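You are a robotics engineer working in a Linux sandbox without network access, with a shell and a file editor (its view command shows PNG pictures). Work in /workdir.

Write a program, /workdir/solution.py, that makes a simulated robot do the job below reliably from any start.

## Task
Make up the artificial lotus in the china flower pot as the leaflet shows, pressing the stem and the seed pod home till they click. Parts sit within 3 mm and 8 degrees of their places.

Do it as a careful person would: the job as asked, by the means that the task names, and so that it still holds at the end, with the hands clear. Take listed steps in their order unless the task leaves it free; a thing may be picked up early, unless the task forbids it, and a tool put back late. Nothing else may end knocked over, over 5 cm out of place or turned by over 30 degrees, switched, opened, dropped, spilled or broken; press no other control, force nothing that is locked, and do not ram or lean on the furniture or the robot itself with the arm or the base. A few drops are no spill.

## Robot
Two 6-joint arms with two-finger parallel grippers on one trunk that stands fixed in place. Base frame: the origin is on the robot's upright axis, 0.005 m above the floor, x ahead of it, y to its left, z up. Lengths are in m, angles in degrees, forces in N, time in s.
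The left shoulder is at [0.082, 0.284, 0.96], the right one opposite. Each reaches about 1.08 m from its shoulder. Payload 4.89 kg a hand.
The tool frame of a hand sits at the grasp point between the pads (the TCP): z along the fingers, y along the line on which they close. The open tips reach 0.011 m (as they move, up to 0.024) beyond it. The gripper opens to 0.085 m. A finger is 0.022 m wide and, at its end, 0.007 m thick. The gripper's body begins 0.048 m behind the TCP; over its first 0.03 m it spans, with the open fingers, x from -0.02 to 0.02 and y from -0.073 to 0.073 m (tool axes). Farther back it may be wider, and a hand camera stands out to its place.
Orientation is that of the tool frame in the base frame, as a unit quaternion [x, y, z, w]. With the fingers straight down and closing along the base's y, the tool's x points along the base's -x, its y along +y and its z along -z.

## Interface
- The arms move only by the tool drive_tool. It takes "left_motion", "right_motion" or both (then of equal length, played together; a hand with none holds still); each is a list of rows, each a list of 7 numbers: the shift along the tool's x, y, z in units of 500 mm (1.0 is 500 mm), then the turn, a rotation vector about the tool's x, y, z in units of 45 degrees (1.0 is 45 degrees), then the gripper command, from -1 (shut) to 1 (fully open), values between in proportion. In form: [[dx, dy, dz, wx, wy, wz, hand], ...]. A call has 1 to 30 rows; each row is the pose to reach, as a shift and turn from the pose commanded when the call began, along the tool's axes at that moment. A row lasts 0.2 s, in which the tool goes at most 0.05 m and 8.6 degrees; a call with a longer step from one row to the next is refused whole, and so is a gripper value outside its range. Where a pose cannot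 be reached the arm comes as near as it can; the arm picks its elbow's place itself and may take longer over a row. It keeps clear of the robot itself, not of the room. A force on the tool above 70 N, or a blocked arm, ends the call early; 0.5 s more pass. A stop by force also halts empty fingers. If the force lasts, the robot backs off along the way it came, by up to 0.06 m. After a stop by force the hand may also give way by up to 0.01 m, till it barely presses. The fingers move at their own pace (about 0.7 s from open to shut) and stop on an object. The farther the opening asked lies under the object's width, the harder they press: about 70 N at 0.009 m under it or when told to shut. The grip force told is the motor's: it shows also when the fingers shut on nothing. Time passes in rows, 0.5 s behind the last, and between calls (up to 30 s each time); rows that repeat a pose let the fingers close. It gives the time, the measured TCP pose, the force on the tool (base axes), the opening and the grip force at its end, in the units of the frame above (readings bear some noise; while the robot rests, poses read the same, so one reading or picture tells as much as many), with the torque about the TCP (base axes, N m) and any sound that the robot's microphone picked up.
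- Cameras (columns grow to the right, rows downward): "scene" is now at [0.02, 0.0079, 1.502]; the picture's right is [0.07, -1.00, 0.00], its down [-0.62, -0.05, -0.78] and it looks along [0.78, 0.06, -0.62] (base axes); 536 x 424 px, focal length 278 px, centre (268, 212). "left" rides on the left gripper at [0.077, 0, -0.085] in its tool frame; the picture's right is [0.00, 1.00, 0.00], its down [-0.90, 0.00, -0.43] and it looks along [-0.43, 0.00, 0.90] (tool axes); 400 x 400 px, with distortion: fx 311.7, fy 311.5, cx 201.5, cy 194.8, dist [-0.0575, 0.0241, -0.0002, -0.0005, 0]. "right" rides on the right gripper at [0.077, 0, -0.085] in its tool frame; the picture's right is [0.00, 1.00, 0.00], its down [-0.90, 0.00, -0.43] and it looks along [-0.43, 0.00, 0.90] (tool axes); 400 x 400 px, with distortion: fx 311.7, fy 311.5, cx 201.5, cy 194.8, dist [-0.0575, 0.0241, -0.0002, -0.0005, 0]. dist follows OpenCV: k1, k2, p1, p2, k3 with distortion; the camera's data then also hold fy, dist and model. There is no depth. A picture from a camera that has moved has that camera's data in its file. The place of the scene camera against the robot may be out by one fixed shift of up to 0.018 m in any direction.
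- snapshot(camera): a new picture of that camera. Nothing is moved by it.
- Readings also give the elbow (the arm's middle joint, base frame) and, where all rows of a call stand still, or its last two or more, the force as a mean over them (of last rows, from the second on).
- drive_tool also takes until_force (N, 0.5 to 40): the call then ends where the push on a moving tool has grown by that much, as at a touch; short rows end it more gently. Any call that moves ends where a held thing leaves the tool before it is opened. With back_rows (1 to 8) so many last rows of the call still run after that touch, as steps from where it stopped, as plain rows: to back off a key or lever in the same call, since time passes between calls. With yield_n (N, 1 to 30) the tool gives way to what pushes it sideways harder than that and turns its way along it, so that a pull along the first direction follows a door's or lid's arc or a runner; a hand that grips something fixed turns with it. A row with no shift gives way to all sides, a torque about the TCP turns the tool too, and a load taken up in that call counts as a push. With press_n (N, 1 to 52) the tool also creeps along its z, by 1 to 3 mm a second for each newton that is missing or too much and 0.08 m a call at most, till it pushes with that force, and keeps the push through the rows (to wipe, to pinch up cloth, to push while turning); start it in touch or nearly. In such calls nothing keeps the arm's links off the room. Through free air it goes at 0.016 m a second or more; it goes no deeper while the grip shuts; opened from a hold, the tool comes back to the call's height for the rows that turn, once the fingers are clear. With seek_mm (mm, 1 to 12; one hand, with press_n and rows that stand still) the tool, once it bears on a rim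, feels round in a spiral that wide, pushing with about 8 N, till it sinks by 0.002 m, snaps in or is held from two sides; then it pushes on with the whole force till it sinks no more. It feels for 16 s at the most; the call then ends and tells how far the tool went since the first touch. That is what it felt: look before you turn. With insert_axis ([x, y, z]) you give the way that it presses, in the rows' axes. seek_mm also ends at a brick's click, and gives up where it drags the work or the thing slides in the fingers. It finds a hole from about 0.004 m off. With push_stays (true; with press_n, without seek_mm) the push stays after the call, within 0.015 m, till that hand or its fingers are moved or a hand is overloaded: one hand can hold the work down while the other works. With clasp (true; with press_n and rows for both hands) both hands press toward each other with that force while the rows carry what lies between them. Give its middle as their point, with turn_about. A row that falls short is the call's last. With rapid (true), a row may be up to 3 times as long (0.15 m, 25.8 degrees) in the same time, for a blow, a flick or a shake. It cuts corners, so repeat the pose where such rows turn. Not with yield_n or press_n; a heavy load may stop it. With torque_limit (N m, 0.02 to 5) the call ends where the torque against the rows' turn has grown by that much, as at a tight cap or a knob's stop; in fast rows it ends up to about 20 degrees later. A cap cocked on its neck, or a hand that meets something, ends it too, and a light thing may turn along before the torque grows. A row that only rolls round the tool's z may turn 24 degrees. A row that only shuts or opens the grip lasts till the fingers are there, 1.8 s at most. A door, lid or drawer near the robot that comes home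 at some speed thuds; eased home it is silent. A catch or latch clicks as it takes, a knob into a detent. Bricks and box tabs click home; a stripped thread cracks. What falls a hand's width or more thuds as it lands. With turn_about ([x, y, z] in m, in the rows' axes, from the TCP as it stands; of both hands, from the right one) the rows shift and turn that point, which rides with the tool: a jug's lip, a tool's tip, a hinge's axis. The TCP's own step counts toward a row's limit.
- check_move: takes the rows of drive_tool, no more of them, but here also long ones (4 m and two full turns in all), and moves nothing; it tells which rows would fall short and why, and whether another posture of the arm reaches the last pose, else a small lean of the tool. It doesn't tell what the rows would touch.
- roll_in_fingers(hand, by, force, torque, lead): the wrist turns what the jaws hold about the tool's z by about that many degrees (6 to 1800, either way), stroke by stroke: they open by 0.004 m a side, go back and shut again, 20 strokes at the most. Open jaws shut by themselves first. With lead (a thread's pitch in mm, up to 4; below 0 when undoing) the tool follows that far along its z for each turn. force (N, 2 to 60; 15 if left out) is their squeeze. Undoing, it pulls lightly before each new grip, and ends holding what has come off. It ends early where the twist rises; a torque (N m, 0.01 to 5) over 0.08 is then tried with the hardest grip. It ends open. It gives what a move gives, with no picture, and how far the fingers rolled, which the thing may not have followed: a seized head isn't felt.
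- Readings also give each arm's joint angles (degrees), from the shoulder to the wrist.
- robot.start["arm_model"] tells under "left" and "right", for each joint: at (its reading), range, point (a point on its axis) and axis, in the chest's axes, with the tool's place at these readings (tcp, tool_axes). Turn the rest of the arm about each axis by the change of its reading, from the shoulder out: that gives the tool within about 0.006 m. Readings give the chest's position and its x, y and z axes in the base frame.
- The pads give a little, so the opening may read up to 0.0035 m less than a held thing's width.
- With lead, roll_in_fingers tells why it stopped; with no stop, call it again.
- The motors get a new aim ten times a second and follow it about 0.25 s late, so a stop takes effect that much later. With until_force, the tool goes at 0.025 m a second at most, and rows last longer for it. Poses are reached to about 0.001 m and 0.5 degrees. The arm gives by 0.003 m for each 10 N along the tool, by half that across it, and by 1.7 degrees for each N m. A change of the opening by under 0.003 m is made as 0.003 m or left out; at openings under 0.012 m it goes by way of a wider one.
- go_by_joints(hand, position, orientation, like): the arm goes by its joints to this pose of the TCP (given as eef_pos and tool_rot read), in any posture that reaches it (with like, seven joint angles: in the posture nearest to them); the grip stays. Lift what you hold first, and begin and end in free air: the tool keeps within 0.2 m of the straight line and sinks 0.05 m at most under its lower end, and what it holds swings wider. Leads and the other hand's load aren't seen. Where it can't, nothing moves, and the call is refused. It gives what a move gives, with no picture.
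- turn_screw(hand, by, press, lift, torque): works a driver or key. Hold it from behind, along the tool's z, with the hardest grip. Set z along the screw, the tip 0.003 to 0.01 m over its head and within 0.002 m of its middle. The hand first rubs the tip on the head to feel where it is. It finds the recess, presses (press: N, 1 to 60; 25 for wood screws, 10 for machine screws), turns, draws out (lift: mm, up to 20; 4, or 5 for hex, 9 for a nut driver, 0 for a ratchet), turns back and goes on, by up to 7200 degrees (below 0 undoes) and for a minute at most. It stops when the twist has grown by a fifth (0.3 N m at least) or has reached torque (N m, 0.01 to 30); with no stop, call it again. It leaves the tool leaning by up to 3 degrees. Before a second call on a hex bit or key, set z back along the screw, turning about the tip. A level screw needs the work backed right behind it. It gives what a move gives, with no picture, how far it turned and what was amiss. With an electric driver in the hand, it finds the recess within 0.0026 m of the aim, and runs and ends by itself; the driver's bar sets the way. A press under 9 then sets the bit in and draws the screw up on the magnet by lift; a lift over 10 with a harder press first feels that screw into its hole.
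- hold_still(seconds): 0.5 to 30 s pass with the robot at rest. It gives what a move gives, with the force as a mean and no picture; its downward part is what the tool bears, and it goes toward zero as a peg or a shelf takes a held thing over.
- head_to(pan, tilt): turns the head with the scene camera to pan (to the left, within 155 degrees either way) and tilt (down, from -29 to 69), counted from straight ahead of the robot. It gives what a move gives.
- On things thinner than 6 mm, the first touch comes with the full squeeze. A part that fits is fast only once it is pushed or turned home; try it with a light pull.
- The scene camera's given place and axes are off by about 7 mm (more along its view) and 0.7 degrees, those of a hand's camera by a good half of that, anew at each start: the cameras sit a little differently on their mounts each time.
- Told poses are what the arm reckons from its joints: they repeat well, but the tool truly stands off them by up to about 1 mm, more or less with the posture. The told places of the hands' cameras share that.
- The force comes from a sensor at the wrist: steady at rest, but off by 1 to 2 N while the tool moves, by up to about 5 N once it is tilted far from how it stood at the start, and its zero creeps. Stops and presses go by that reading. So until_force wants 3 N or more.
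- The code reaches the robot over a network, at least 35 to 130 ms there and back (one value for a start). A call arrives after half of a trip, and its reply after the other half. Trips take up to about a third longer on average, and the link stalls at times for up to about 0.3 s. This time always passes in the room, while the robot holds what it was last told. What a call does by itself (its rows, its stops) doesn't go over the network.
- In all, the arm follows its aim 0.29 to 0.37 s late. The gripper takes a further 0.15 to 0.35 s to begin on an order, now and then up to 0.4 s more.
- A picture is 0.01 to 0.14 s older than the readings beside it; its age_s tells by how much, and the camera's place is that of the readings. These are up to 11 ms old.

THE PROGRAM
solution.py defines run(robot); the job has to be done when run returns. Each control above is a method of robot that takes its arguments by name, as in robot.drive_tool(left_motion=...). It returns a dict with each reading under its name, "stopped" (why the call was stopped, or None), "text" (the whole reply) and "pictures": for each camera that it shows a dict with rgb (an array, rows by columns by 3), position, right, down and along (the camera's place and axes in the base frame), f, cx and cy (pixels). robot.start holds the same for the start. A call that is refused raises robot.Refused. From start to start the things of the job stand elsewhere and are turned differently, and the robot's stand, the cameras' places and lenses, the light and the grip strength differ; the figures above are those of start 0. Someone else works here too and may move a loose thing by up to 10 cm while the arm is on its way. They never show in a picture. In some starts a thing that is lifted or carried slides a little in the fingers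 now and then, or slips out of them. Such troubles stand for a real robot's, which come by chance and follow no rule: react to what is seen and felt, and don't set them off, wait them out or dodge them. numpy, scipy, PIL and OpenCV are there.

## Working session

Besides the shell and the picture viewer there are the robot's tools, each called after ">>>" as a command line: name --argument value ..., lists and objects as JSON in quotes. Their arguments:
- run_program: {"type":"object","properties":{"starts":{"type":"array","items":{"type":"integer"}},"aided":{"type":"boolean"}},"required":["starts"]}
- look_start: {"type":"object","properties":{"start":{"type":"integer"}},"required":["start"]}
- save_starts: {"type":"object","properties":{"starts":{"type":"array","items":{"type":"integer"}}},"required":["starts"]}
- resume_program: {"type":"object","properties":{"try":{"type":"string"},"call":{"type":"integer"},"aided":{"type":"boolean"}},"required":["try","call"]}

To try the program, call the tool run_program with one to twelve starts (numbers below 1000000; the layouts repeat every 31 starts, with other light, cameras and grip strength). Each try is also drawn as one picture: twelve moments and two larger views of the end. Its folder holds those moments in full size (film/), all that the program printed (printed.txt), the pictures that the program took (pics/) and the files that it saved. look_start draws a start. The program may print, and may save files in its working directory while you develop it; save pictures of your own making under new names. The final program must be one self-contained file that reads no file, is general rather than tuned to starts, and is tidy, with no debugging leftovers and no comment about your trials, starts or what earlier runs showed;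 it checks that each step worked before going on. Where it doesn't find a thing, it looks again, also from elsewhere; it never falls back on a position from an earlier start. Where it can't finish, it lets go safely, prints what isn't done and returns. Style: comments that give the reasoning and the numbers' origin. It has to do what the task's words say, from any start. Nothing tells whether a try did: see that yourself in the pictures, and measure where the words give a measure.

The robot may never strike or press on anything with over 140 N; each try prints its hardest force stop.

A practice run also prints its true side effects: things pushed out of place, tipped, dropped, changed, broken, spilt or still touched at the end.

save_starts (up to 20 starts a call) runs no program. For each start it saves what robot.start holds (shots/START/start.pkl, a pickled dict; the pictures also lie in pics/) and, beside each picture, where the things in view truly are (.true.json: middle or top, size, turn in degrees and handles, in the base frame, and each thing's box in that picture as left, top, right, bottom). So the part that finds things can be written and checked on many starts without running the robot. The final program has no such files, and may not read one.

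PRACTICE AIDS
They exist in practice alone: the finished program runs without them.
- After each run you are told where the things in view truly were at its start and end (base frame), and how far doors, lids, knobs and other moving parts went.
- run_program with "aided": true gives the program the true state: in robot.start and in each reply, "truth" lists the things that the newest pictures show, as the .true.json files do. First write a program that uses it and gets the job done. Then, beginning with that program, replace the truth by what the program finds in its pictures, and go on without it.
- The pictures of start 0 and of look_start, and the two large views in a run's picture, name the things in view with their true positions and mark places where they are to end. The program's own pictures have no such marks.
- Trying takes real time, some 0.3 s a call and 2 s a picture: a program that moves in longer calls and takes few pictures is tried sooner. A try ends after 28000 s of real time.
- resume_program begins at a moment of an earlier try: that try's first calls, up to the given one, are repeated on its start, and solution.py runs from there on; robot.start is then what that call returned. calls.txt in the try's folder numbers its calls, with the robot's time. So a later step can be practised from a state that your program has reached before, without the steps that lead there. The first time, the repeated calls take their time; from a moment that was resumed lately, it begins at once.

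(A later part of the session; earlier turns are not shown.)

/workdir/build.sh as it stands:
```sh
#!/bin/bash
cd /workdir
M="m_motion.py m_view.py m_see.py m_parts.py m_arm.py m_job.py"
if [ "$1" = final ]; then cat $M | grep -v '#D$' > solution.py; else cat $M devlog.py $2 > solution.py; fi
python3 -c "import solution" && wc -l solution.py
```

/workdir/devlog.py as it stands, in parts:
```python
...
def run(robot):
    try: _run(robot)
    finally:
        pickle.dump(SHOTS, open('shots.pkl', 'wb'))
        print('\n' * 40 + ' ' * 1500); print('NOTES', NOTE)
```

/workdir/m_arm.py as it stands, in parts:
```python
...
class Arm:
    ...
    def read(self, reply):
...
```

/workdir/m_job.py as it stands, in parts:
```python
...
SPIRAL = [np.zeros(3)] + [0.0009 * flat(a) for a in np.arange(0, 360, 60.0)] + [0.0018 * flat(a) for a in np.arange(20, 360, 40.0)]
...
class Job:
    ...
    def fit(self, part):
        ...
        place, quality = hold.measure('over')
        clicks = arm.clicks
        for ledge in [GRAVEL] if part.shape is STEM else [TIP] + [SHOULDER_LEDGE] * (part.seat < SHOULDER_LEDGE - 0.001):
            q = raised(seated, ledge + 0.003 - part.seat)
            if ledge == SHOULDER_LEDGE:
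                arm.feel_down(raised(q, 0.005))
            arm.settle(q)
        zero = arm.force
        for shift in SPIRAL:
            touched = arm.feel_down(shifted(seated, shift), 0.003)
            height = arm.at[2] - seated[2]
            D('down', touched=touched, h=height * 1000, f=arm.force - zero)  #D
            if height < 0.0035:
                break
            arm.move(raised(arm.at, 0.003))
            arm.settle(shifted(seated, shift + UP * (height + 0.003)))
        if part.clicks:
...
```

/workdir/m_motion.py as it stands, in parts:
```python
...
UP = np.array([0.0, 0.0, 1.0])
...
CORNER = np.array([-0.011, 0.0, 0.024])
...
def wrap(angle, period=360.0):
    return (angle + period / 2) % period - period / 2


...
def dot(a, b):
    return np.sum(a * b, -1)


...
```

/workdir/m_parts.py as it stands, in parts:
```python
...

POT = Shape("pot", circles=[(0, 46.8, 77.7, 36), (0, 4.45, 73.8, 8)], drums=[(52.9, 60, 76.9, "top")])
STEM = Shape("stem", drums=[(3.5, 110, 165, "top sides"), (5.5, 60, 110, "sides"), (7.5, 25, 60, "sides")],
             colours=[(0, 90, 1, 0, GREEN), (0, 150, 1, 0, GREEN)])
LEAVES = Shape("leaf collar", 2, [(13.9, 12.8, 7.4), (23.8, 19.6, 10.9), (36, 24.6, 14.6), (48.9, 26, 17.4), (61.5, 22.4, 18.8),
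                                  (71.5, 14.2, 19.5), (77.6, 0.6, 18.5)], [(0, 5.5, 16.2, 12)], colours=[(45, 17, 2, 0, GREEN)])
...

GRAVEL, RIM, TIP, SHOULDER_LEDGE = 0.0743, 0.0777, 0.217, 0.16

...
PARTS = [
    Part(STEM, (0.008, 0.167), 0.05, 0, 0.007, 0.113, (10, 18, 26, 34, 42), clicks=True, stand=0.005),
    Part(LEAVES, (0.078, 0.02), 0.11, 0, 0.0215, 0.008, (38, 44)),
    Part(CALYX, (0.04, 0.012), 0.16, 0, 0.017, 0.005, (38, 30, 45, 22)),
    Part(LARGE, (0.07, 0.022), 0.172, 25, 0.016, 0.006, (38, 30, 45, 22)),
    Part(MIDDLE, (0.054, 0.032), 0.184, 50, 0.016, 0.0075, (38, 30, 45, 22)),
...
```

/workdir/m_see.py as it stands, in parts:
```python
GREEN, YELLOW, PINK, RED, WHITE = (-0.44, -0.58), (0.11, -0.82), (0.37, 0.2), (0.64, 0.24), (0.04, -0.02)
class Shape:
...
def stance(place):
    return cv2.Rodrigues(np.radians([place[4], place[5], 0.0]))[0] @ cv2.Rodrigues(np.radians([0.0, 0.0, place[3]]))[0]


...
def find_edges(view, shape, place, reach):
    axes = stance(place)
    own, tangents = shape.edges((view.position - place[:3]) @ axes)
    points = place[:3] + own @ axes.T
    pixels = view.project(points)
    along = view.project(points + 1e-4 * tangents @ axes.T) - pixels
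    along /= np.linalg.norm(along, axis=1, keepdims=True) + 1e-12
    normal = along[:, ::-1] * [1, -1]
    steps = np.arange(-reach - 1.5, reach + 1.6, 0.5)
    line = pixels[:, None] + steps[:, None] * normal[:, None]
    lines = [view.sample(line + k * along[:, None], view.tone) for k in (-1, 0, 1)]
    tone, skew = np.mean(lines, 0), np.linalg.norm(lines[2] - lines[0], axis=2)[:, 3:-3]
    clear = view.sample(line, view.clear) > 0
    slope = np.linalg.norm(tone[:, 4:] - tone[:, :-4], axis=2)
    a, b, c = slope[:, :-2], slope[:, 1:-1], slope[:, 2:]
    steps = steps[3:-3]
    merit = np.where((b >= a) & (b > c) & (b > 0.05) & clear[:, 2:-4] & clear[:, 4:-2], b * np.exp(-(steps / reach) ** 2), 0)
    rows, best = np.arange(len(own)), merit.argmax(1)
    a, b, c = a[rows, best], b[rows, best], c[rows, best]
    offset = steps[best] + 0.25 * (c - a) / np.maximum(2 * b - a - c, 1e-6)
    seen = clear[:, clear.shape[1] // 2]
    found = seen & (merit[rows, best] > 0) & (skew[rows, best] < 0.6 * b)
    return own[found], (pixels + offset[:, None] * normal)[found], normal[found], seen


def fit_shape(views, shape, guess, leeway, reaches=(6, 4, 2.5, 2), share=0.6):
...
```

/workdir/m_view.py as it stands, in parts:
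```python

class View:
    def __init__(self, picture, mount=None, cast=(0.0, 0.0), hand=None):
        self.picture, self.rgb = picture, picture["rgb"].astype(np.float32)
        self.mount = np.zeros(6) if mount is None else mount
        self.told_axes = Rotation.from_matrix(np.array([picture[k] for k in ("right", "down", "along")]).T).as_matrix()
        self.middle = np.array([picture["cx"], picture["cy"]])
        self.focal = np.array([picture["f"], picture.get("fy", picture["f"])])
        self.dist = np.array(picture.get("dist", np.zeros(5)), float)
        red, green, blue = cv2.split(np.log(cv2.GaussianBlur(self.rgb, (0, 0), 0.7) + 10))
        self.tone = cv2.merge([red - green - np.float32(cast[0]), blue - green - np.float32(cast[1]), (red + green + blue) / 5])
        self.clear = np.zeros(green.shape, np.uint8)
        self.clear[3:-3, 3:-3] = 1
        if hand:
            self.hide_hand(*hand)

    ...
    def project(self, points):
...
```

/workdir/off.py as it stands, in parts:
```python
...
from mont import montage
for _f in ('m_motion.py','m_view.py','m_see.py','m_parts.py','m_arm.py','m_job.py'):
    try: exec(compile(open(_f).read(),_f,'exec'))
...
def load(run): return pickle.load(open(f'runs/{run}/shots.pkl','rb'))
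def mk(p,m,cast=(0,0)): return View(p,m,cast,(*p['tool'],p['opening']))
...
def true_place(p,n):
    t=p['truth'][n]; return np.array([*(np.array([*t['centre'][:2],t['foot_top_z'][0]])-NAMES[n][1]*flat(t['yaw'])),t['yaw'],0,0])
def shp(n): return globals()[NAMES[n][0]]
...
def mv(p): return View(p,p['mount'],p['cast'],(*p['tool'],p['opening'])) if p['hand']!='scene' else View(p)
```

View /workdir/v/a.png

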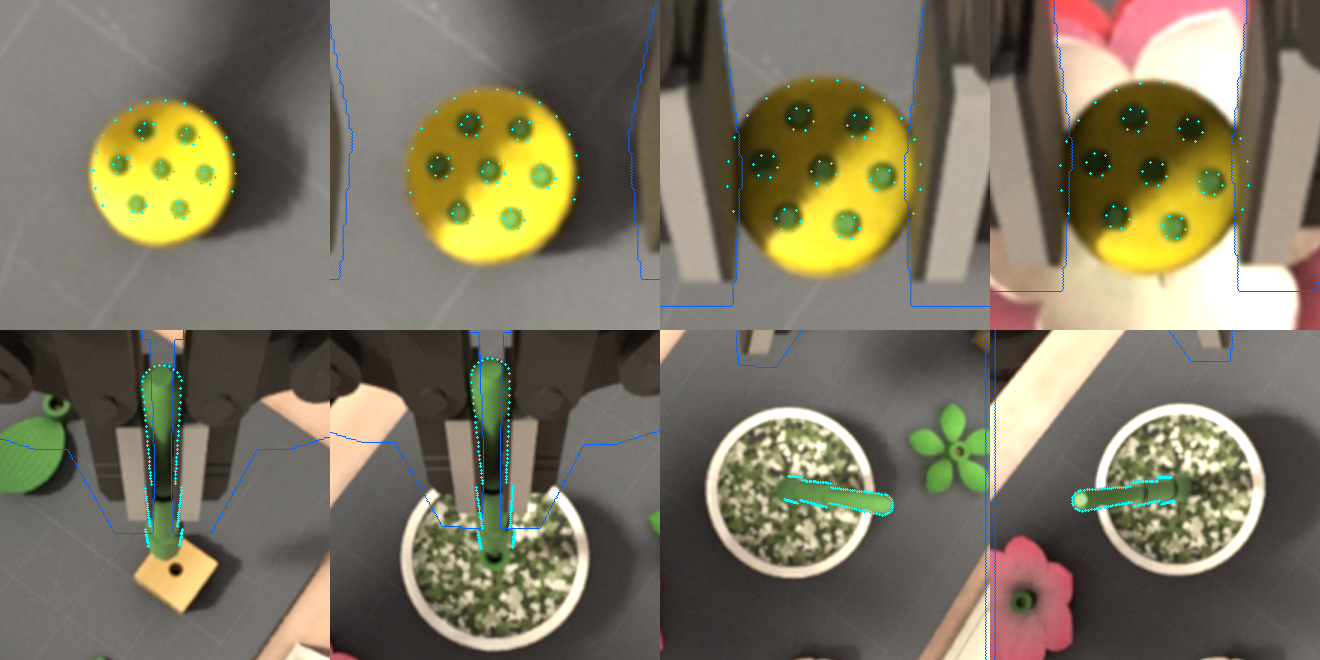

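```bash
cd /workdir && cat > t15.py <<'EOF'
from off import *
S=load('011_start2')
cases=[(i,'lotus seed pod') for i in (85,86,87,88,91)]+[(45,'lotus calyx'),(46,'lotus calyx'),(49,'lotus calyx'),(57,'large petal ring'),(51,'large petal ring'),(67,'middle petal ring'),(77,'small petal ring'),(78,'small petal ring'),(22,'lotus stem'),(23,'lotus stem'),(20,'china flower pot')]
for off,bl in ((10,.7),(10,1.0),(25,.7),(40,.7),(40,1.0),(70,.7)):
    out=[]
    for i,n in cases:
        p=S[i]; v=mv(p); r,g,b=cv2.split(np.log(cv2.GaussianBlur(v.rgb,(0,0),bl)+off)*((60+off)/70)); v.tone=cv2.merge([r-g,b-g,(r+g+b)/5])
        out.append(fit_shape([v],shp(n),true_place(p,n),[.003,.003,.001,5,1,1],share=.25)[1])
    print(off,bl,np.array(out))
for cw in (0.7,0.5):
    out=[]
    for i,n in cases:
        off=30;p=S[i]; v=mv(p); r,g,b=cv2.split(np.log(cv2.GaussianBlur(v.rgb,(0,0),.7)+off)*((60+off)/70)); v.tone=cv2.merge([cw*(r-g),cw*(b-g),(r+g+b)/5])
        out.append(fit_shape([v],shp(n),true_place(p,n),[.003,.003,.001,5,1,1],share=.25)[1])
    print('cw',cw,np.array(out))
v=mv(S[86]); c=v.project(true_place(S[86],'lotus seed pod')[:3]+UP*.028).astype(int); print(S[86]['rgb'][c[1]+1,c[0]-8:c[0]+34:1].T)
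EOF
python3 t15.py
```

```text
10 0.7 [0.53 0.5  0.52 0.49 0.55 0.77 0.66 0.7  0.83 0.9  0.79 0.78 0.64 0.85 0.89 0.85]
10 1.0 [0.57 0.53 0.4  0.48 0.47 0.74 0.64 0.68 0.83 0.88 0.79 0.69 0.62 0.86 0.9  0.75]
25 0.7 [0.6  0.59 0.52 0.64 0.59 0.83 0.66 0.76 0.84 0.95 0.79 0.8  0.65 0.86 0.88 0.92]
40 0.7 [0.67 0.66 0.64 0.82 0.64 0.83 0.77 0.77 0.83 0.98 0.79 0.78 0.65 0.87 0.9  0.97]
40 1.0 [0.69 0.66 0.68 0.82 0.55 0.83 0.7  0.71 0.83 0.95 0.79 0.75 0.62 0.87 0.9  0.87]
70 0.7 [0.81 0.83 0.76 0.9  0.78 0.83 0.81 0.77 0.83 0.98 0.81 0.76 0.67 0.88 0.91 0.98]
cw 0.7 [0.9  0.72 0.7  0.8  0.72 0.85 0.74 0.76 0.86 0.95 0.79 0.8  0.71 0.88 0.88 0.95]
cw 0.5 [0.91 0.83 0.7  0.82 0.86 0.83 0.77 0.72 0.84 0.95 0.81 0.76 0.71 0.83 0.88 0.93]
[[253 247 219 163 112  91  85  85  92 108 131 145 148 146 143 139 135 134 133 131 125 112  98  87  86  98 116 128 133 133 134 135 133 125 119 116 113 112 112 110 109
  111]
 [223 219 198 154 116 105 105 104 105 111 122 125 124 120 117 113 109 108 108 107 104  95  83  75  75  84  97 105 109 108 107 109 106 102 101 105 108 108 109 108 107
  110]
 [ 52  59  56  35  19  22  29  30  29  30  34  32  26  24  22  19  18  18  20  23  24  22  18  14  12  16  22  23  21  18  17  20  25  35  57  81  96 103 106 104 103
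  104]]
```

```bash
cd /workdir && python3 - <<'EOF'
s=open('m_view.py').read()
a=s.index("        red, green, blue = cv2.split"); b=s.index("        self.clear[3:-3")
s=s[:a]+'''        smooth = cv2.GaussianBlur(self.rgb, (0, 0), 0.7)
        self.tone = np.log(smooth + 10) @ OPPONENT - np.float32([*cast, 0])
        self.shade = np.log(smooth + 80) @ OPPONENT * np.float32([1.6, 1.6, 2])
        self.clear = np.zeros(smooth.shape[:2], np.uint8)
'''+s[b:]
s=s.replace("\n\nclass View:","\n\nOPPONENT = np.float32([[1, 0, 0.2], [-1, -1, 0.2], [0, 1, 0.2]])\n\n\nclass View:")
open('m_view.py','w').write(s)
s=open('m_see.py').read()
s=s.replace("along[:, None], view.tone)","along[:, None], view.shade)")
open('m_see.py','w').write(s)
EOF
cat > t9.py <<'EOF'
from off import *
M=pickle.load(open('mounts.pkl','rb'))
D={'leaf collar':(2,[(13.9, 12.8, 7.4), (23.8, 19.6, 10.9), (36, 24.6, 14.6), (48.9, 26, 17.4), (61.5, 22.4, 18.8),(71.5, 14.2, 19.5), (77.6, 0.6, 18.5)],[(0, 5.5, 16.2, 12)],0),
'lotus calyx':(5,[(11, 4.9, 3.5), (18, 9, 4.9), (25, 10.8, 6), (32.5, 8.6, 6.3), (39.1, 1.7, 5.5)],[(0,3.8,12,16)],0.0037),
'large petal ring':(8,[(46, 19.4, 16.1), (53.9, 16.9, 18), (63.4, 9.8, 20.5), (70.1, 0.5, 21.7)],[(0,3.8,12,16)],0),
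'middle petal ring':(7,[(35, 17.2, 20.4), (41.8, 14.8, 24.5), (48.8, 8.5, 29.1), (53.6, 0.9, 32)],[(0,3.8,12,16)],0.0026),
'small petal ring':(6,[(22.5, 13.2, 17.1), (28.2, 14, 22.5), (34, 8.4, 29.8), (37.6, 0.5, 34.8)],[(0,3.8,12,16)],0),
'lotus seed pod':(6,[],[(0,1.7,28.1,8),(7.8,1.6,28.1,8)],0)}
SS={s:load(f'008_start{s}') for s in (18,0,1,14,19,24)}; SS[18]+=load('005_start18')
for n,(fold,pet,circ,off) in D.items():
    G=[]
    for s,S in SS.items():
        P=[p for p in S if p['name']==n]
        if s==0 and 'pod' in n: continue
        G.append([[mk(p,M[s,p['hand']][:6]) for p in P],true_place(P[0],n)])
    T=[g[1].copy() for g in G]
    x=np.r_[np.ravel(pet),np.ravel([c[:3] for c in circ])]; x0=x.copy(); k=len(pet)*3
    def sh(x): return Shape(n,fold,x[:k].reshape(-1,3),[(a[0]*(c[0]>0),a[1],a[2],c[3]) for a,c in zip(x[k:].reshape(-1,3),circ)])
    for reach in (4,3,2):
        s_=sh(x); E=[]
        for g in G:
            g[1],q=fit_shape(g[0],s_,g[1],[.003,.003,0,5,0,0],(reach,))
            for v in g[0]:
                own,px,nm,_=find_edges(v,s_,g[1],reach); idx=np.linalg.norm(own[:,None]-s_.points,axis=2).argmin(1); E.append((v,g[1],idx,px,nm))
        def f(x):
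            P=sh(x).points
            return np.concatenate([dot(v.project(pl[:3]+P[idx]@stance(pl).T)-px,nm) for v,pl,idx,px,nm in E]+[(x-x0)*np.resize([1,.3,.3],len(x))])
        r=least_squares(f,x,loss='soft_l1',f_scale=0.4); x=r.x
    print(n,np.round(x.reshape(-1,3),1).tolist(),np.median(abs(r.fun)).round(2))
    for g,t in zip(G,T):
        pl,q=fit_shape(g[0],sh(x),g[1],[.003,.003,.003,5,0,0]); print(' ',((pl-t)[2]*1000).round(1),round(q,2),end='')
    print()
EOF
python3 t9.py
```

```text
leaf collar [[13.9, 12.6, 7.5], [23.9, 19.4, 11.2], [36.3, 24.6, 14.7], [49.0, 25.9, 17.4], [61.3, 22.4, 18.9], [71.3, 14.3, 19.5], [77.6, 0.5, 18.6], [0.0, 5.7, 16.2]] 0.16
  0.1 0.93  -0.5 1.0  0.4 1.0  -0.1 1.0  -0.0 1.0  -0.1 1.0
lotus calyx [[11.0, 4.8, 3.5], [18.6, 9.1, 5.1], [25.4, 10.6, 6.1], [32.6, 8.3, 6.4], [39.1, 1.5, 5.6], [0.0, 3.8, 11.9]] 0.19
  -0.0 0.91  -0.1 0.99  0.8 1.0  0.3 1.0  -0.0 1.0  0.0 1.0
large petal ring [[46.0, 19.4, 16.0], [54.2, 16.4, 18.4], [63.4, 9.4, 20.7], [70.1, 0.2, 21.8], [0.0, 3.7, 12.2]] 0.25
  -0.0 0.94  0.6 0.99  0.4 0.95  -0.2 0.97  -0.8 1.0  -0.0 0.97
middle petal ring [[35.0, 17.1, 20.4], [41.8, 14.6, 24.5], [48.8, 8.3, 29.1], [53.6, 0.6, 32.0], [0.0, 3.7, 12.1]] 0.22
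  0.1 0.94  -0.1 0.99  0.6 1.0  0.2 0.99  -0.3 0.96  -0.3 0.99
small petal ring [[22.5, 13.1, 17.1], [27.8, 14.0, 22.1], [33.8, 8.6, 29.6], [37.6, 0.4, 34.9], [0.0, 3.8, 12.1]] 0.21
  0.3 0.84  0.0 0.86  0.5 0.9  -0.5 0.85  -0.8 0.89  -0.4 0.88
lotus seed pod [[0.0, 1.7, 28.1], [7.8, 1.7, 28.1]] 0.17
  0.0 1.0  0.4 1.0  -0.3 1.0  -0.2 1.0  -0.1 1.0
```

```bash
cd /workdir && python3 - <<'EOF'
s=open('m_parts.py').read()
a=s.index("LEAVES = Shape"); b=s.index("GRAVEL, RIM")
s=s[:a]+'''LEAVES = Shape("leaf collar", 2, [(13.9, 12.6, 7.5), (23.9, 19.4, 11.2), (36.3, 24.6, 14.7), (49, 25.9, 17.4), (61.3, 22.4, 18.9),
                                  (71.3, 14.3, 19.5), (77.6, 0.5, 18.6)], [(0, 5.7, 16, 12)], colours=[(45, 17, 2, 0, GREEN)])
CALYX = Shape("calyx", 5, [(11, 4.8, 3.5), (18.6, 9.1, 5.1), (25.4, 10.6, 6.1), (32.6, 8.3, 6.4), (39.1, 1.5, 5.6)], BORE,
              colours=[(25, 6, 5, 0, GREEN)])
LARGE = Shape("large petal ring", 8, [(46, 19.4, 16), (54.2, 16.4, 18.4), (63.4, 9.4, 20.7), (70.1, 0.2, 21.8)], BORE,
              colours=[(50, 17, 8, 0, RED)])
MIDDLE = Shape("middle petal ring", 7, [(35, 17.1, 20.4), (41.8, 14.6, 24.5), (48.8, 8.3, 29.1), (53.6, 0.6, 32)], BORE,
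               colours=[(38, 21, 7, 0, PINK)])
SMALL = Shape("small petal ring", 6, [(22.5, 13.1, 17.1), (27.8, 14, 22.1), (33.8, 8.6, 29.6), (37.6, 0.4, 34.9)], BORE,
              colours=[(26, 19, 6, 0, WHITE)])
POD = Shape("seed pod", 6, circles=[(0, 1.7, 28, 6), (7.8, 1.7, 28, 6)], drums=[(13, 14, 27, "top")], colours=[(10.5, 28, 6, 30, YELLOW)])

'''+s[b:]
s=s.replace('POT = Shape','BORE = [(0, 3.75, 12, 12)]\nPOT = Shape')
open('m_parts.py','w').write(s)
s=open('devlog.py').read()
s=s.replace("print('\\n' * 40 + ' ' * 1500)","print(' ' * 3000)")
open('devlog.py','w').write(s)
s=open('m_job.py').read()
s=s.replace("for shift in SPIRAL:","for shift in SPIRAL[:7]:")
open('m_job.py','w').write(s)
EOF
./build.sh
```

```text
990 solution.py
```

>>> run_program --starts '[3,4,5,6,7,8,9,10]' --aided true

```text
start 3: the program ran to its end; ended at 368 s after 243 calls; force stops 0; side effects: none; picture: runs/012_start3/film.png
truly, at the start (base frame, m): china flower pot middle [0.799, -0.077, 0.779], turned -97.0 degrees; leaf collar middle [0.776, 0.198, 0.752], turned -89.0 degrees; lotus calyx middle [0.916, 0.017, 0.748], turned -97.0 degrees; large petal ring middle [0.796, -0.434, 0.753], turned -171.0 degrees; middle petal ring middle [0.727, -0.222, 0.758], turned -97.0 degrees; small petal ring middle [0.895, -0.199, 0.759], turned -97.0 degrees; lotus stem middle [0.914, 0.131, 0.83], turned -97.0 degrees; lotus seed pod middle [0.755, 0.06, 0.756], turned -97.0 degrees; dark grey work board middle [0.819, -0.079, 0.752], turned -97.0 degrees
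truly, at the end (base frame, m): china flower pot middle [0.799, -0.077, 0.779], turned -97.0 degrees; leaf collar middle [0.799, -0.076, 0.862], turned -99.0 degrees; lotus calyx middle [0.798, -0.08, 0.908], turned -102.0 degrees; large petal ring middle [0.799, -0.077, 0.925], turned -162.0 degrees; middle petal ring middle [0.799, -0.079, 0.942], turned -95.0 degrees; small petal ring middle [0.973, -0.264, 0.763], turned -96.0 degrees; lotus stem middle [0.799, -0.077, 0.876], turned -97.0 degrees; lotus seed pod middle [0.755, 0.06, 0.756], turned -97.0 degrees; lotus leaflet middle [1.107, -0.097, 0.866], turned -95.0 degrees; dark grey work board middle [0.819, -0.079, 0.752], turned -97.0 degrees; teal pyjama shorts middle [0.905, 0.001, 0.633], its own corners (two of the hem, then the upper outer ends) [[0.696, 0.338, 0.637], [0.64, -0.294, 0.637], [1.128, -0.218, 0.637], [1.162, 0.174, 0.642]], the middle of its top edge [1.146, -0.02, 0.633], 100% lying open; pressing board middle [0.907, 0.001, 0.627], turned -95.0 degrees
                                                                                                                                                                                                                                                                                                                                                                                                                                                                                                                                                                                                                                                                                                                                                                                                                                                                                                                                                                                                                                                                                                                                                                                                                                                                                                                                                                                                 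                                                                                                                                                                                                                                                                                                                                                                                                                                                                                                                                                                                                                                                                                                                                                                                                                                                                                                                                                                                                                        
NOTES ['heard: thud', 'e held thing left the tool; the commanded pose is now the measured one', 'stopped in row 7 (right hand): the held thing left the tool; the comma']

start 4: the program ran to its end; ended at 258 s after 173 calls; force stops 0; side effects: none; picture: runs/012_start4/film.png
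truly, at the start (base frame, m): china flower pot middle [0.831, 0.152, 0.775], turned -86.0 degrees; leaf collar middle [0.759, 0.418, 0.747], turned -78.0 degrees; lotus calyx middle [0.929, 0.265, 0.743], turned -86.0 degrees; large petal ring middle [0.924, -0.19, 0.748], turned 166.0 degrees; middle petal ring middle [0.786, -0.004, 0.753], turned -86.0 degrees; small petal ring middle [0.948, 0.049, 0.754], turned -86.0 degrees; lotus stem middle [0.907, 0.377, 0.826], turned -86.0 degrees; lotus seed pod middle [0.763, 0.278, 0.751], turned -86.0 degrees
truly, at the end (base frame, m): china flower pot middle [0.831, 0.152, 0.775], turned -86.0 degrees; leaf collar middle [0.831, 0.151, 0.857], turned -87.0 degrees; lotus calyx middle [0.831, 0.148, 0.903], turned -87.0 degrees; large petal ring middle [0.9, -0.142, 0.748], turned 162.0 degrees; middle petal ring middle [0.786, -0.004, 0.753], turned -86.0 degrees; small petal ring middle [0.948, 0.049, 0.754], turned -86.0 degrees; lotus stem middle [0.831, 0.152, 0.871], turned -86.0 degrees; lotus seed pod middle [0.763, 0.278, 0.751], turned -86.0 degrees; dark grey work board middle [0.851, 0.153, 0.748], turned -86.0 degrees; lotus leaflet middle [1.133, 0.129, 0.861], turned -88.0 degrees; teal pyjama shorts middle [0.913, 0.215, 0.629], its own corners (two of the hem, then the upper outer ends) [[0.66, 0.521, 0.632], [0.691, -0.113, 0.632], [1.164, 0.028, 0.632], [1.145, 0.421, 0.637]], the middle of its top edge [1.155, 0.226, 0.628], 100% lying open; pressing board middle [0.915, 0.215, 0.623], turned -87.0 degrees
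                                                                                                                                                                                                                                                                                                                                                                                                                                                                                                                                                                                                                                                                                                                                                                                                                                                                                                                                                                                                                                                                                                                                                                                                                                                                                                                                                                                                                                                                                                                                                                                                                                                                                                                                                                                                                                                                                                                                                                                                                                                                                                                                                                                                                                                                                                                                                                                                                                        
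NOTES ['e held thing left the tool; the commanded pose is now the measured one', 'stopped in row 5 (right hand): the held thing left the tool; the comma']

start 5: the program ran to its end; ended at 417 s after 284 calls; force stops 0; side effects: none; picture: runs/012_start5/film.png
truly, at the start (base frame, m): china flower pot middle [0.758, 0.113, 0.777], turned -83.0 degrees; leaf collar middle [0.672, 0.375, 0.75], turned -75.0 degrees; lotus calyx middle [0.85, 0.231, 0.746], turned -83.0 degrees; large petal ring middle [0.854, -0.138, 0.751], turned -83.0 degrees; middle petal ring middle [0.722, -0.045, 0.756], turned -83.0 degrees; small petal ring middle [0.88, 0.017, 0.757], turned -83.0 degrees; lotus stem middle [0.822, 0.342, 0.828], turned -83.0 degrees; lotus seed pod middle [0.683, 0.235, 0.754], turned -83.0 degrees; dark grey work board middle [0.778, 0.115, 0.75], turned -83.0 degrees
truly, at the end (base frame, m): china flower pot middle [0.758, 0.113, 0.777], turned -83.0 degrees; leaf collar middle [0.758, 0.113, 0.86], turned -90.0 degrees; large petal ring middle [0.758, 0.113, 0.923], turned -56.0 degrees; middle petal ring middle [0.758, 0.11, 0.94], turned -86.0 degrees; small petal ring middle [0.758, 0.113, 0.953], turned -70.0 degrees; lotus stem middle [0.758, 0.113, 0.873], turned -83.0 degrees; lotus seed pod middle [0.758, 0.113, 0.962], turned -85.0 degrees
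                                                                                                                                                                                                                                                                                                                                                                                                                                                                                                                                                                                                                                                                                                                                                                                                                                                                                                                                                                                                                                                                                                                                                                                                                                                                                                                                                                                                                                                                                                                                                                                                                                                                                                                                                                                                                                                                                                                                                                                                                                                                                                                                                                                                                                                                                                                                                                                                                                                                                                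                                                                                          
NOTES []

start 6: the program ran to its end; ended at 455 s after 325 calls; force stops 0; side effects: none; picture: runs/012_start6/film.png
truly, at the start (base frame, m): china flower pot middle [0.728, 0.174, 0.787], turned -81.0 degrees; leaf collar middle [0.632, 0.432, 0.759], turned -73.0 degrees; lotus calyx middle [0.815, 0.296, 0.756], turned -81.0 degrees; large petal ring middle [0.893, -0.149, 0.761], turned -148.0 degrees; middle petal ring middle [0.697, 0.015, 0.766], turned -81.0 degrees; small petal ring middle [0.854, 0.083, 0.767], turned -81.0 degrees; lotus stem middle [0.783, 0.405, 0.838], turned -81.0 degrees; lotus seed pod middle [0.648, 0.293, 0.764], turned -81.0 degrees; dark grey work board middle [0.748, 0.177, 0.76], turned -81.0 degrees
truly, at the end (base frame, m): china flower pot middle [0.728, 0.174, 0.787], turned -81.0 degrees; leaf collar middle [0.727, 0.174, 0.869], turned -81.0 degrees; large petal ring middle [0.727, 0.174, 0.933], turned -147.0 degrees; middle petal ring middle [0.728, 0.171, 0.949], turned -83.0 degrees; small petal ring middle [0.728, 0.174, 0.962], turned -66.0 degrees; lotus seed pod middle [0.728, 0.174, 0.972], turned -81.0 degrees; dark grey work board middle [0.748, 0.177, 0.76], turned -81.0 degrees
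                                                                                                                                                                                                                                                                                                                                                                                                                                                                                                                                                                                                                                                                                                                                                                                                                                                                                                                                                                                                                                                                                                                                                                                                                                                                                                                                                                                                                                                                                                                                                                                                                                                                                                                                                                                                                                                                                                                                                                                                                                                                                                                                                                                                                                                                                                                                                                                                                                                                                                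                                                                                          
NOTES []

start 7: the program ran to its end; ended at 431 s after 291 calls; force stops 0; side effects: none; picture: runs/012_start7/film.png
truly, at the start (base frame, m): china flower pot middle [0.819, 0.133, 0.782], turned -82.0 degrees; leaf collar middle [0.726, 0.392, 0.754], turned -74.0 degrees; lotus calyx middle [0.908, 0.254, 0.751], turned -82.0 degrees; large petal ring middle [0.954, -0.17, 0.756], turned 104.0 degrees; middle petal ring middle [0.787, -0.026, 0.761], turned -82.0 degrees; small petal ring middle [0.944, 0.04, 0.762], turned -82.0 degrees; lotus stem middle [0.876, 0.364, 0.833], turned -82.0 degrees; lotus seed pod middle [0.741, 0.253, 0.759], turned -82.0 degrees
truly, at the end (base frame, m): china flower pot middle [0.819, 0.133, 0.782], turned -82.0 degrees; leaf collar middle [0.819, 0.133, 0.865], turned -82.0 degrees; large petal ring middle [0.819, 0.133, 0.928], turned 124.0 degrees; middle petal ring middle [0.819, 0.131, 0.945], turned -83.0 degrees; small petal ring middle [0.819, 0.133, 0.958], turned -66.0 degrees; lotus seed pod middle [0.819, 0.133, 0.967], turned -81.0 degrees
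                                                                                                                                                                                                                                                                                                                                                                                                                                                                                                                                                                                                                                                                                                                                                                                                                                                                                                                                                                                                                                                                                                                                                                                                                                                                                                                                                                                                                                                                                                                                                                                                                                                                                                                                                                                                                                                                                                                                                                                                                                                                                                                                                                                                                                                                                                                                                                                                                                                                                                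                                                                                          
NOTES []

start 8: the program ran to its end; ended at 427 s after 282 calls; force stops 0; side effects: none; picture: runs/012_start8/film.png
truly, at the start (base frame, m): china flower pot middle [0.67, 0.399, 0.778], turned -51.0 degrees; leaf collar middle [0.457, 0.575, 0.75], turned -43.0 degrees; lotus calyx middle [0.684, 0.548, 0.746], turned -51.0 degrees; large petal ring middle [0.965, 0.215, 0.752], turned 139.0 degrees; middle petal ring middle [0.723, 0.246, 0.756], turned -51.0 degrees; small petal ring middle [0.824, 0.383, 0.758], turned -51.0 degrees; lotus stem middle [0.601, 0.627, 0.829], turned -51.0 degrees; lotus seed pod middle [0.541, 0.463, 0.754], turned -51.0 degrees; dark grey work board middle [0.685, 0.412, 0.751], turned -51.0 degrees; teal pyjama shorts middle [0.68, 0.54, 0.632], its own corners (two of the hem, then the upper outer ends) [[0.293, 0.628, 0.635], [0.704, 0.144, 0.635], [0.992, 0.545, 0.636], [0.737, 0.844, 0.64]], the middle of its top edge [0.864, 0.696, 0.631], 100% lying open; pressing board middle [0.681, 0.541, 0.626], turned -50.0 degrees; lotus leaflet middle [0.891, 0.615, 0.864], turned -50.0 degrees
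truly, at the end (base frame, m): china flower pot middle [0.67, 0.4, 0.778], turned -51.0 degrees; leaf collar middle [0.67, 0.4, 0.86], turned -51.0 degrees; large petal ring middle [0.669, 0.399, 0.923], turned 154.0 degrees; middle petal ring middle [0.671, 0.398, 0.94], turned -52.0 degrees; small petal ring middle [0.67, 0.4, 0.953], turned -35.0 degrees; lotus seed pod middle [0.67, 0.4, 0.963], turned -51.0 degrees; dark grey work board middle [0.685, 0.412, 0.751], turned -51.0 degrees
                                                                                                                                                                                                                                                                                                                                                                                                                                                                                                                                                                                                                                                                                                                                                                                                                                                                                                                                                                                                                                                                                                                                                                                                                                                                                                                                                                                                                                                                                                                                                                                                                                                                                                                                                                                                                                                                                                                                                                           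                                                                                                                                                                                                                                                                                                                                                                                                                                                                                                                                                                                                               
NOTES []

start 9: the program ran to its end; ended at 507 s after 349 calls; force stops 0; side effects: none; picture: runs/012_start9/film.png
truly, at the start (base frame, m): china flower pot middle [0.805, 0.01, 0.773], turned -93.0 degrees; leaf collar middle [0.763, 0.282, 0.745], turned -85.0 degrees; lotus calyx middle [0.915, 0.111, 0.741], turned -93.0 degrees; large petal ring middle [0.835, -0.334, 0.746], turned 68.0 degrees; middle petal ring middle [0.742, -0.14, 0.751], turned -93.0 degrees; small petal ring middle [0.909, -0.106, 0.752], turned -93.0 degrees; lotus stem middle [0.906, 0.225, 0.824], turned -93.0 degrees; lotus seed pod middle [0.751, 0.142, 0.749], turned -93.0 degrees
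truly, at the end (base frame, m): china flower pot middle [0.805, 0.009, 0.773], turned -93.0 degrees; leaf collar middle [0.805, 0.009, 0.855], turned -93.0 degrees; large petal ring middle [0.805, 0.009, 0.918], turned 68.0 degrees; middle petal ring middle [0.805, 0.006, 0.935], turned -93.0 degrees; small petal ring middle [0.805, 0.009, 0.948], turned -77.0 degrees; lotus seed pod middle [0.805, 0.009, 0.959], turned -87.0 degrees
                                                                                                                                                                                                                                                                                                                                                                                                                                                                                                                                                                                                                                                                                                                                                                                                                                                                                                                                                                                                                                                                                                                                                                                                                                                                                                                                                                                                                                                                                                                                                                                                                                                                                                                                                                                                                                                                                                                                                                                                                                       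                                                                                                                                                                                                                                                                                                                                                                                                                                                                                                                                                   
NOTES []

start 10: the program ran to its end; ended at 424 s after 283 calls; force stops 0; side effects: none; picture: runs/012_start10/film.png
truly, at the start (base frame, m): china flower pot middle [0.735, 0.183, 0.778], turned -87.0 degrees; leaf collar middle [0.664, 0.449, 0.75], turned -79.0 degrees; lotus calyx middle [0.833, 0.295, 0.747], turned -87.0 degrees; large petal ring middle [0.779, -0.164, 0.752], turned -57.0 degrees; middle petal ring middle [0.689, 0.027, 0.757], turned -87.0 degrees; small petal ring middle [0.851, 0.079, 0.758], turned -87.0 degrees; lotus stem middle [0.812, 0.408, 0.829], turned -87.0 degrees; lotus seed pod middle [0.667, 0.309, 0.755], turned -87.0 degrees
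truly, at the end (base frame, m): china flower pot middle [0.735, 0.182, 0.778], turned -87.0 degrees; leaf collar middle [0.735, 0.182, 0.86], turned -87.0 degrees; large petal ring middle [0.735, 0.182, 0.924], turned -55.0 degrees; middle petal ring middle [0.735, 0.179, 0.94], turned -88.0 degrees; small petal ring middle [0.735, 0.181, 0.953], turned -72.0 degrees; lotus seed pod middle [0.735, 0.182, 0.963], turned -86.0 degrees; dark grey work board middle [0.755, 0.184, 0.751], turned -87.0 degrees
                                                                                                                                                                                                                                                                                                                                                                                                                                                                                                                                                                                                                                                                                                                                                                                                                                                                                                                                                                                                                                                                                                                                                                                                                                                                                                                                                                                                                                                                                                                                                                                                                                                                                                                                                                                                                                                                                                                                                               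                                                                                                                                                                                                                                                                                                                                                                                                                                                                                                                                                                                                                           
NOTES []
```

```bash
cd /workdir && cat > slides.py <<'EOF'
from off import *
import glob
PN=dict(zip(['lotus stem','leaf collar','lotus calyx','large petal ring','middle petal ring','small petal ring','lotus seed pod'],PARTS))
for d in sorted(glob.glob('runs/'+sys.argv[1]+'*')):
    L=[l for l in open(d+'/printed.txt') if ' held ' in l and ' was [' in l or '!!' in l or 'TROUBLE' in l]
    print(d)
    for l in L:
        if ' was [' in l:
            w=np.array(l.split('was [')[1].split(']')[0].split(),float); t=int(l.strip().split(' t')[-1].split('(')[0])
            if abs(w[:3]).max()<2 and abs(w[3])<1.8 and t<2: continue
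        print('  ',l.strip()[:150])
EOF
python3 slides.py 012
```

```text
runs/012_start10
runs/012_start3
   136/49 held over calyx [-0.1 0.3 -1.8 0.3 -0.0 -0.3] t0 q0.81 was [0.0 -0.3 -1.5 5.4 0.0 -0.1] t0
   211/73 held over middle [0.3 -0.5 0.2 0.1 0.1 0.2] t1 q0.70 was [0.4 -0.4 0.5 -2.8 0.2 0.2] t1
   241/82 held lift small  [-0.1 -0.3 0.7 -0.0 0.1 0.5] t2 q0.70 was [-0.4 0.0 1.0 -3.1 0.1 0.4] t2
   !! 242 heard: thud
   !! 242 stopped in row 7 (right hand): the held thing left the tool; the commanded pose is now the measured one
   TROUBLE stopped in row 7 (right hand): the held thing left the tool; the commanded pose is now the measured one
   243/83 held trouble small  [-76.2 69.9 241.4 4.3 -0.5 0.0] t151 q0.04 was [-75.3 69.4 241.5 2.9 -0.4 0.1] t151
runs/012_start4
   !! 172 stopped in row 5 (right hand): the held thing left the tool; the commanded pose is now the measured one
   TROUBLE stopped in row 5 (right hand): the held thing left the tool; the commanded pose is now the measured one
   173/58 held trouble large  [-25.7 42.8 111.6 3.2 0.2 -0.1] t1 q0.05 was [-26.6 42.0 111.4 2.8 0.3 -0.1] t1
runs/012_start5
   98/38 held over leaf c [-0.4 -0.1 -1.6 4.8 0.1 0.1] t0 q0.32 was [-0.7 -1.0 -1.7 5.3 0.2 0.1] t0
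   170/58 held over large  [0.2 0.4 -0.7 0.2 0.1 -0.1] t0 q0.89 was [0.4 0.3 -0.5 -2.5 -0.0 -0.1] t0
runs/012_start6
   70/29 held over stem [-1.1 -0.2 2.8 0.0 -0.7 0.2] t0 q0.51 was [0.2 -0.6 2.8 0.0 -0.5 0.2] t0
runs/012_start7
runs/012_start8
runs/012_start9
   252/82 held lift small  [0.2 -1.0 -2.3 -0.0 -0.6 0.2] t1 q0.78 was [0.4 -0.8 -2.6 -1.4 -0.6 0.2] t1
   285/92 held lift seed p [-1.7 2.7 0.8 -1.4 -0.0 -0.0] t1 q0.08 was [-1.4 2.5 0.8 -1.6 -0.0 -0.0] t1
   287/93 held over seed p [-2.1 1.7 0.8 -1.2 0.1 -0.1] t2 q0.08 was [-1.9 1.4 0.7 -1.2 0.1 -0.1] t2
```

```bash
cd /workdir && cat > slides2.py <<'EOF'
from off import *
import glob
ORDER=['lotus stem','leaf collar','lotus calyx','large petal ring','middle petal ring','small petal ring','lotus seed pod']
for d in sys.argv[1:]:
    S=load(d); print(d)
    for i,p in enumerate(S):
        if not p['name'].startswith('measure'): continue
        tcp,ax=p['tool']; c=tcp+ax@CORNER
        k=min(range(7),key=lambda k:np.linalg.norm(true_place(p,ORDER[k])[:3]+UP*PARTS[k].grip-c) if ORDER[k] in p['truth'] else 9); n=ORDER[k]; t=true_place(p,n)
        pl,q=fit_shape([mv(p)],shp(n),t,[.003,.003,.003,5,3,3],share=.25)
        hd=ax[:,0]*[1,1,0]; hd/=np.linalg.norm(hd); B=np.array([hd,np.cross(UP,hd),UP]); h=np.degrees(np.arctan2(hd[1],hd[0]))
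        print('  ',i,n[-10:].ljust(10),'true',((t[:3]-c)@B.T*1000).round(1),round(wrap(t[3]-h,PARTS[k].shape.period),1),p['truth'][n]['tilt'],' fit',((pl[:3]-c)@B.T*1000).round(1),round(wrap(pl[3]-h,PARTS[k].shape.period),1),(B[:2,:2]@pl[4:]).round(1),round(q,2),p['opening'])
EOF
python3 slides2.py 012_start3 012_start5 012_start9 | cut -c1-140; python3 slides2.py 012_start4 | tail -3; grep -A12 "plan seed" runs/012_start9/printed.txt | cut -c1-140; grep -A14 "plan small" runs/012_start9/printed.txt | cut -c1-140 | tail -9
```

```text
012_start3
   27 lotus stem true [   7.8   -0.3 -110.9] -50.7 1  fit [   6.5   -0.4 -111.5] -50.7 [-0.1  0.9] 0.81 0.0068
   28 lotus stem true [   8.5   -0.3 -111.6] -50.1 0  fit [   6.1   -0.3 -112.6] -50.1 [-0.   0.5] 0.85 0.0068
   37 eaf collar true [-0.3  0.1 -7. ] -2.4 1  fit [  0.3  -0.1 -10. ] -1.8 [ 0.1 -2. ] 1.0 0.02
   38 eaf collar true [-0.3 -0.  -6.7] -1.9 0  fit [ 0.1 -0.3 -8.9] -2.0 [-0.3 -2. ] 0.91 0.02
   47 otus calyx true [ 1.   0.5 -4.4] -35.8 1  fit [ 0.8 -0.2 -5.7] -35.4 [-0.1 -0.5] 0.98 0.016
   48 otus calyx true [ 0.5 -0.  -3.8] 31.8 0  fit [ 0.1  0.2 -5.9] 32.0 [ 1.1 -0.2] 0.83 0.0157
   61 petal ring true [ 1.3 -0.1 -5.8] 5.4 0  fit [ 1.4  0.1 -6.6] 5.4 [-0.2 -0.9] 0.89 0.0157
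   62 petal ring true [ 1.3  0.2 -6.9] 4.8 1  fit [ 1.1  0.3 -7. ] 5.2 [-0.1 -0.5] 0.88 0.0157
   71 petal ring true [ 1.7 -0.3 -7.7] 8.8 0  fit [ 1.2 -0.1 -9.1] 9.5 [ 0.3 -0.4] 0.84 0.016
   72 petal ring true [ 1.   0.4 -9.4] 12.5 1  fit [  1.6  -0.4 -10.2] 12.2 [-0.9 -1.4] 0.77 0.0157
   81 petal ring true [  1.1  -0.3 -10.9] -21.5 2  fit [  0.8  -0.1 -10.2] -21.4 [1.2 0.1] 0.76 0.0157
   82 petal ring true [ 25.3 151.4 -57.7] 10.3 0  fit [ 24.3 151.  -58.9] 9.8 [-0.2  0.1] 0.73 0.0088
012_start5
   26 lotus stem true [   9.2    0.1 -112.5] -33.5 1  fit [   6.4    0.9 -113.4] -33.5 [0.2 0.4] 0.85 0.0067
   27 lotus stem true [   9.2   -0.1 -111.9] -33.5 0  fit [   6.     0.6 -113. ] -33.5 [0.  0.4] 0.84 0.0067
   36 eaf collar true [ 0.3  0.2 -8.1] -0.7 1  fit [ 0.7  0.2 -9.6] 0.4 [ 1. -1.] 0.97 0.0199
   37 eaf collar true [-0.5  0.8 -6.7] -5.4 0  fit [-0.8  0.7 -7. ] -5.0 [0.5 1.1] 0.85 0.0199
   46 otus calyx true [ 1.2  0.5 -4.5] -34.3 0  fit [ 0.1  0.3 -5.5] -33.6 [0.8 0.7] 0.92 0.016
   47 otus calyx true [ 1.2 -0.3 -4.7] -34.6 0  fit [ 0.3  0.3 -5.6] -33.7 [ 0.7 -0.3] 0.78 0.016
   56 petal ring true [ 1.3  0.4 -6.5] -8.7 1  fit [ 1.6  0.1 -6.5] -9.0 [-0.7 -0.3] 0.91 0.016
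   57 petal ring true [ 1.2  0.6 -5.8] -6.0 0  fit [ 1.7  0.3 -6.8] -5.8 [-0.2 -0.6] 0.89 0.0157
   66 petal ring true [ 1.8  0.5 -7.4] 11.0 0  fit [ 1.7  0.1 -9.2] 10.9 [ 0.1 -0.9] 0.82 0.016
   67 petal ring true [ 1.   0.4 -8.3] 10.0 1  fit [ 2.   0.1 -9.6] 10.5 [-0.3 -1.5] 0.87 0.016
   76 petal ring true [ 0.9  1.2 -9.3] -23.7 1  fit [ 0.4  0.2 -9.7] -23.5 [-0.8  0.1] 0.67 0.0157
   77 petal ring true [ 0.9  0.1 -9. ] -23.2 1  fit [  1.1  -0.3 -10.1] -23.4 [-0.7 -0.4] 0.79 0.0157
   86 s seed pod true [  3.    0.5 -15. ] 26.6 0  fit [  3.6   0.9 -15.5] 26.9 [ 0.3 -2.5] 0.88 0.0255
   87 s seed pod true [  3.6  -0.4 -14.6] 26.3 0  fit [  4.3   0.3 -14.9] 26.5 [ 0.1 -3.7] 0.96 0.0255
012_start9
   27 lotus stem true [   8.3    0.3 -113. ] -35.6 0  fit [   7.1    0.4 -113. ] -35.6 [0.1 0.3] 0.82 0.0068
   28 lotus stem true [   7.7    0.2 -112.9] -35.3 0  fit [   6.4   -0.  -113.5] -35.2 [-0.2  0.6] 0.66 0.0068
   37 eaf collar true [ 0.8 -0.  -7.8] -2.9 1  fit [ 0.8 -0.5 -7.7] -2.3 [-0.2 -0.2] 0.94 0.0199
   38 eaf collar true [ 0.2 -0.3 -6.7] -1.8 0  fit [ 0.6 -0.9 -9. ] -1.6 [-0.3 -2.1] 1.0 0.0199
   47 otus calyx true [ 0.4  0.9 -3.8] -35.1 0  fit [ 0.6  0.1 -5. ] -35.3 [ 0.8 -0.6] 0.96 0.016
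   48 otus calyx true [ 0.8 -0.1 -4.3] -35.3 0  fit [ 0.5 -0.1 -5.2] -35.0 [ 1.6 -0.2] 0.89 0.016
   61 petal ring true [ 1.1 -0.1 -4.9] 15.2 1  fit [ 1.2  0.1 -6.7] 15.3 [ 0.7 -0.5] 0.86 0.0156
   62 petal ring true [-0.7  0.2 -8.1] 14.8 0  fit [ -0.1  -0.1 -11. ] 15.1 [ 0.2 -1.4] 0.92 0.0152
   71 petal ring true [ 0.5  0.  -8.4] 9.0 1  fit [ 0.2  0.3 -9.3] 9.3 [1.3 0.1] 0.82 0.016
   72 petal ring true [ 0.1 -0.2 -8.2] 9.0 1  fit [-0.1  0.1 -9.1] 9.2 [ 1.4 -0. ] 0.88 0.016
   81 petal ring true [ 0.9  0.7 -7.4] -24.3 1  fit [ 0.1 -0.  -9.4] -24.3 [-0.1  0.7] 0.76 0.016
   82 petal ring true [ 0.3  0.4 -8.1] -23.4 0  fit [ 0.5 -0.3 -9.6] -23.7 [ 0.6 -0.5] 0.75 0.016
   91 s seed pod true [  4.7  -0.2 -17. ] 26.6 1  fit [  5.3  -0.1 -17.8] 26.8 [ 0.1 -1.5] 0.82 0.0253
   92 s seed pod true [  4.    0.9 -16.9] 26.2 2  fit [  5.2   0.1 -18.1] 26.6 [ 0.5 -1.9] 0.88 0.0253
   47 otus calyx true [ 0.5  0.4 -4. ] -34.1 0  fit [ 0.5 -0.  -5.3] -34.1 [ 0.3 -0.8] 0.66 0.0161
   56 petal ring true [-0.3 -0.2 -6.5] 18.4 1  fit [-0.2 -0.2 -6.6] 18.3 [ 1.1 -0.3] 0.83 0.0156
   57 petal ring true [ -21.1  -45.4 -117.9] 14.8 1  fit [ -20.9  -44.9 -116.6] 15.3 [ 0.2 -0.6] 1.0 0.0108
266/86 plan seed pod    hand=left ease=0.56 turn=55.00 tilt=28.00 swing=0.21
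273/89 axis by small petal ring  [-0.7 -0.3 -0.7 0.0 0.0 0.0] t0 q0.76 
273/89 axis by tip  [-0.8 -0.6 0.5 0.0 0.0 0.0] t0 q0.76 
275/90 hover seed p [-0.1 0.6 -1.2 0.4 0.0 0.0] t0 q1.00 
275/90 hover fit seed p [-0.1 0.6 -1.4 0.4 0.0 0.0] t0 q1.00 
277/91 close seed p [-0.1 0.5 -1.5 0.4 0.0 0.0] t0 q1.00 
283/91 grip seed p [-0.1 0.5 -1.5 0.4 0.0 0.0] t0 q0.00  o=25.60 sq=34.80 f=[-0.3 0.1 -1.6]
285/92 held lift seed p [-1.7 2.7 0.8 -1.4 -0.0 -0.0] t1 q0.08 was [-1.4 2.5 0.8 -1.6 -0.0 -0.0] t1
287/93 held over seed p [-2.1 1.7 0.8 -1.2 0.1 -0.1] t2 q0.08 was [-1.9 1.4 0.7 -1.2 0.1 -0.1] t2
292/93 down    touched=True h=4.46 f=[-0.8 1.4 1.0]
297/93 down    touched=True h=4.96 f=[-1.7 -0.4 1.1]
303/93 down    touched=True h=5.16 f=[-1.9 -0.5 1.7]
309/93 down    touched=True h=5.07 f=[-1.2 -1.5 1.2]
247/81 touch    touched=True z=11.06 f=[-0.9 0.4 0.5] off=[0.4 -0.2]
249/81 touch    touched=True z=9.92 f=[-0.5 0.2 -0.4] off=[-0.3 0.1] o=16.00
250/81 grip small  [-0.0 -0.3 -2.2 0.2 0.0 0.0] t0 q0.00  o=16.00 sq=21.70 f=[-0.4 0.2 -0.5]
252/82 held lift small  [0.2 -1.0 -2.3 -0.0 -0.6 0.2] t1 q0.78 was [0.4 -0.8 -2.6 -1.4 -0.6 0.2] t1
254/83 held over small  [0.8 -0.2 -1.6 -0.3 0.4 0.3] t0 q0.77 was [0.3 -0.1 -1.6 -0.4 0.3 0.2] t0
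258/83 down    touched=True h=-1.08 f=[0.0 0.2 1.5]
266/86 CHECK small  [-0.0 -0.7 -2.2 -0.1 0.0 0.0] t0 q0.75  turn=0.37 dz=-0.71
266/86 plan seed pod    hand=left ease=0.56 turn=55.00 tilt=28.00 swing=0.21
273/89 axis by small petal ring  [-0.7 -0.3 -0.7 0.0 0.0 0.0] t0 q0.76 
```

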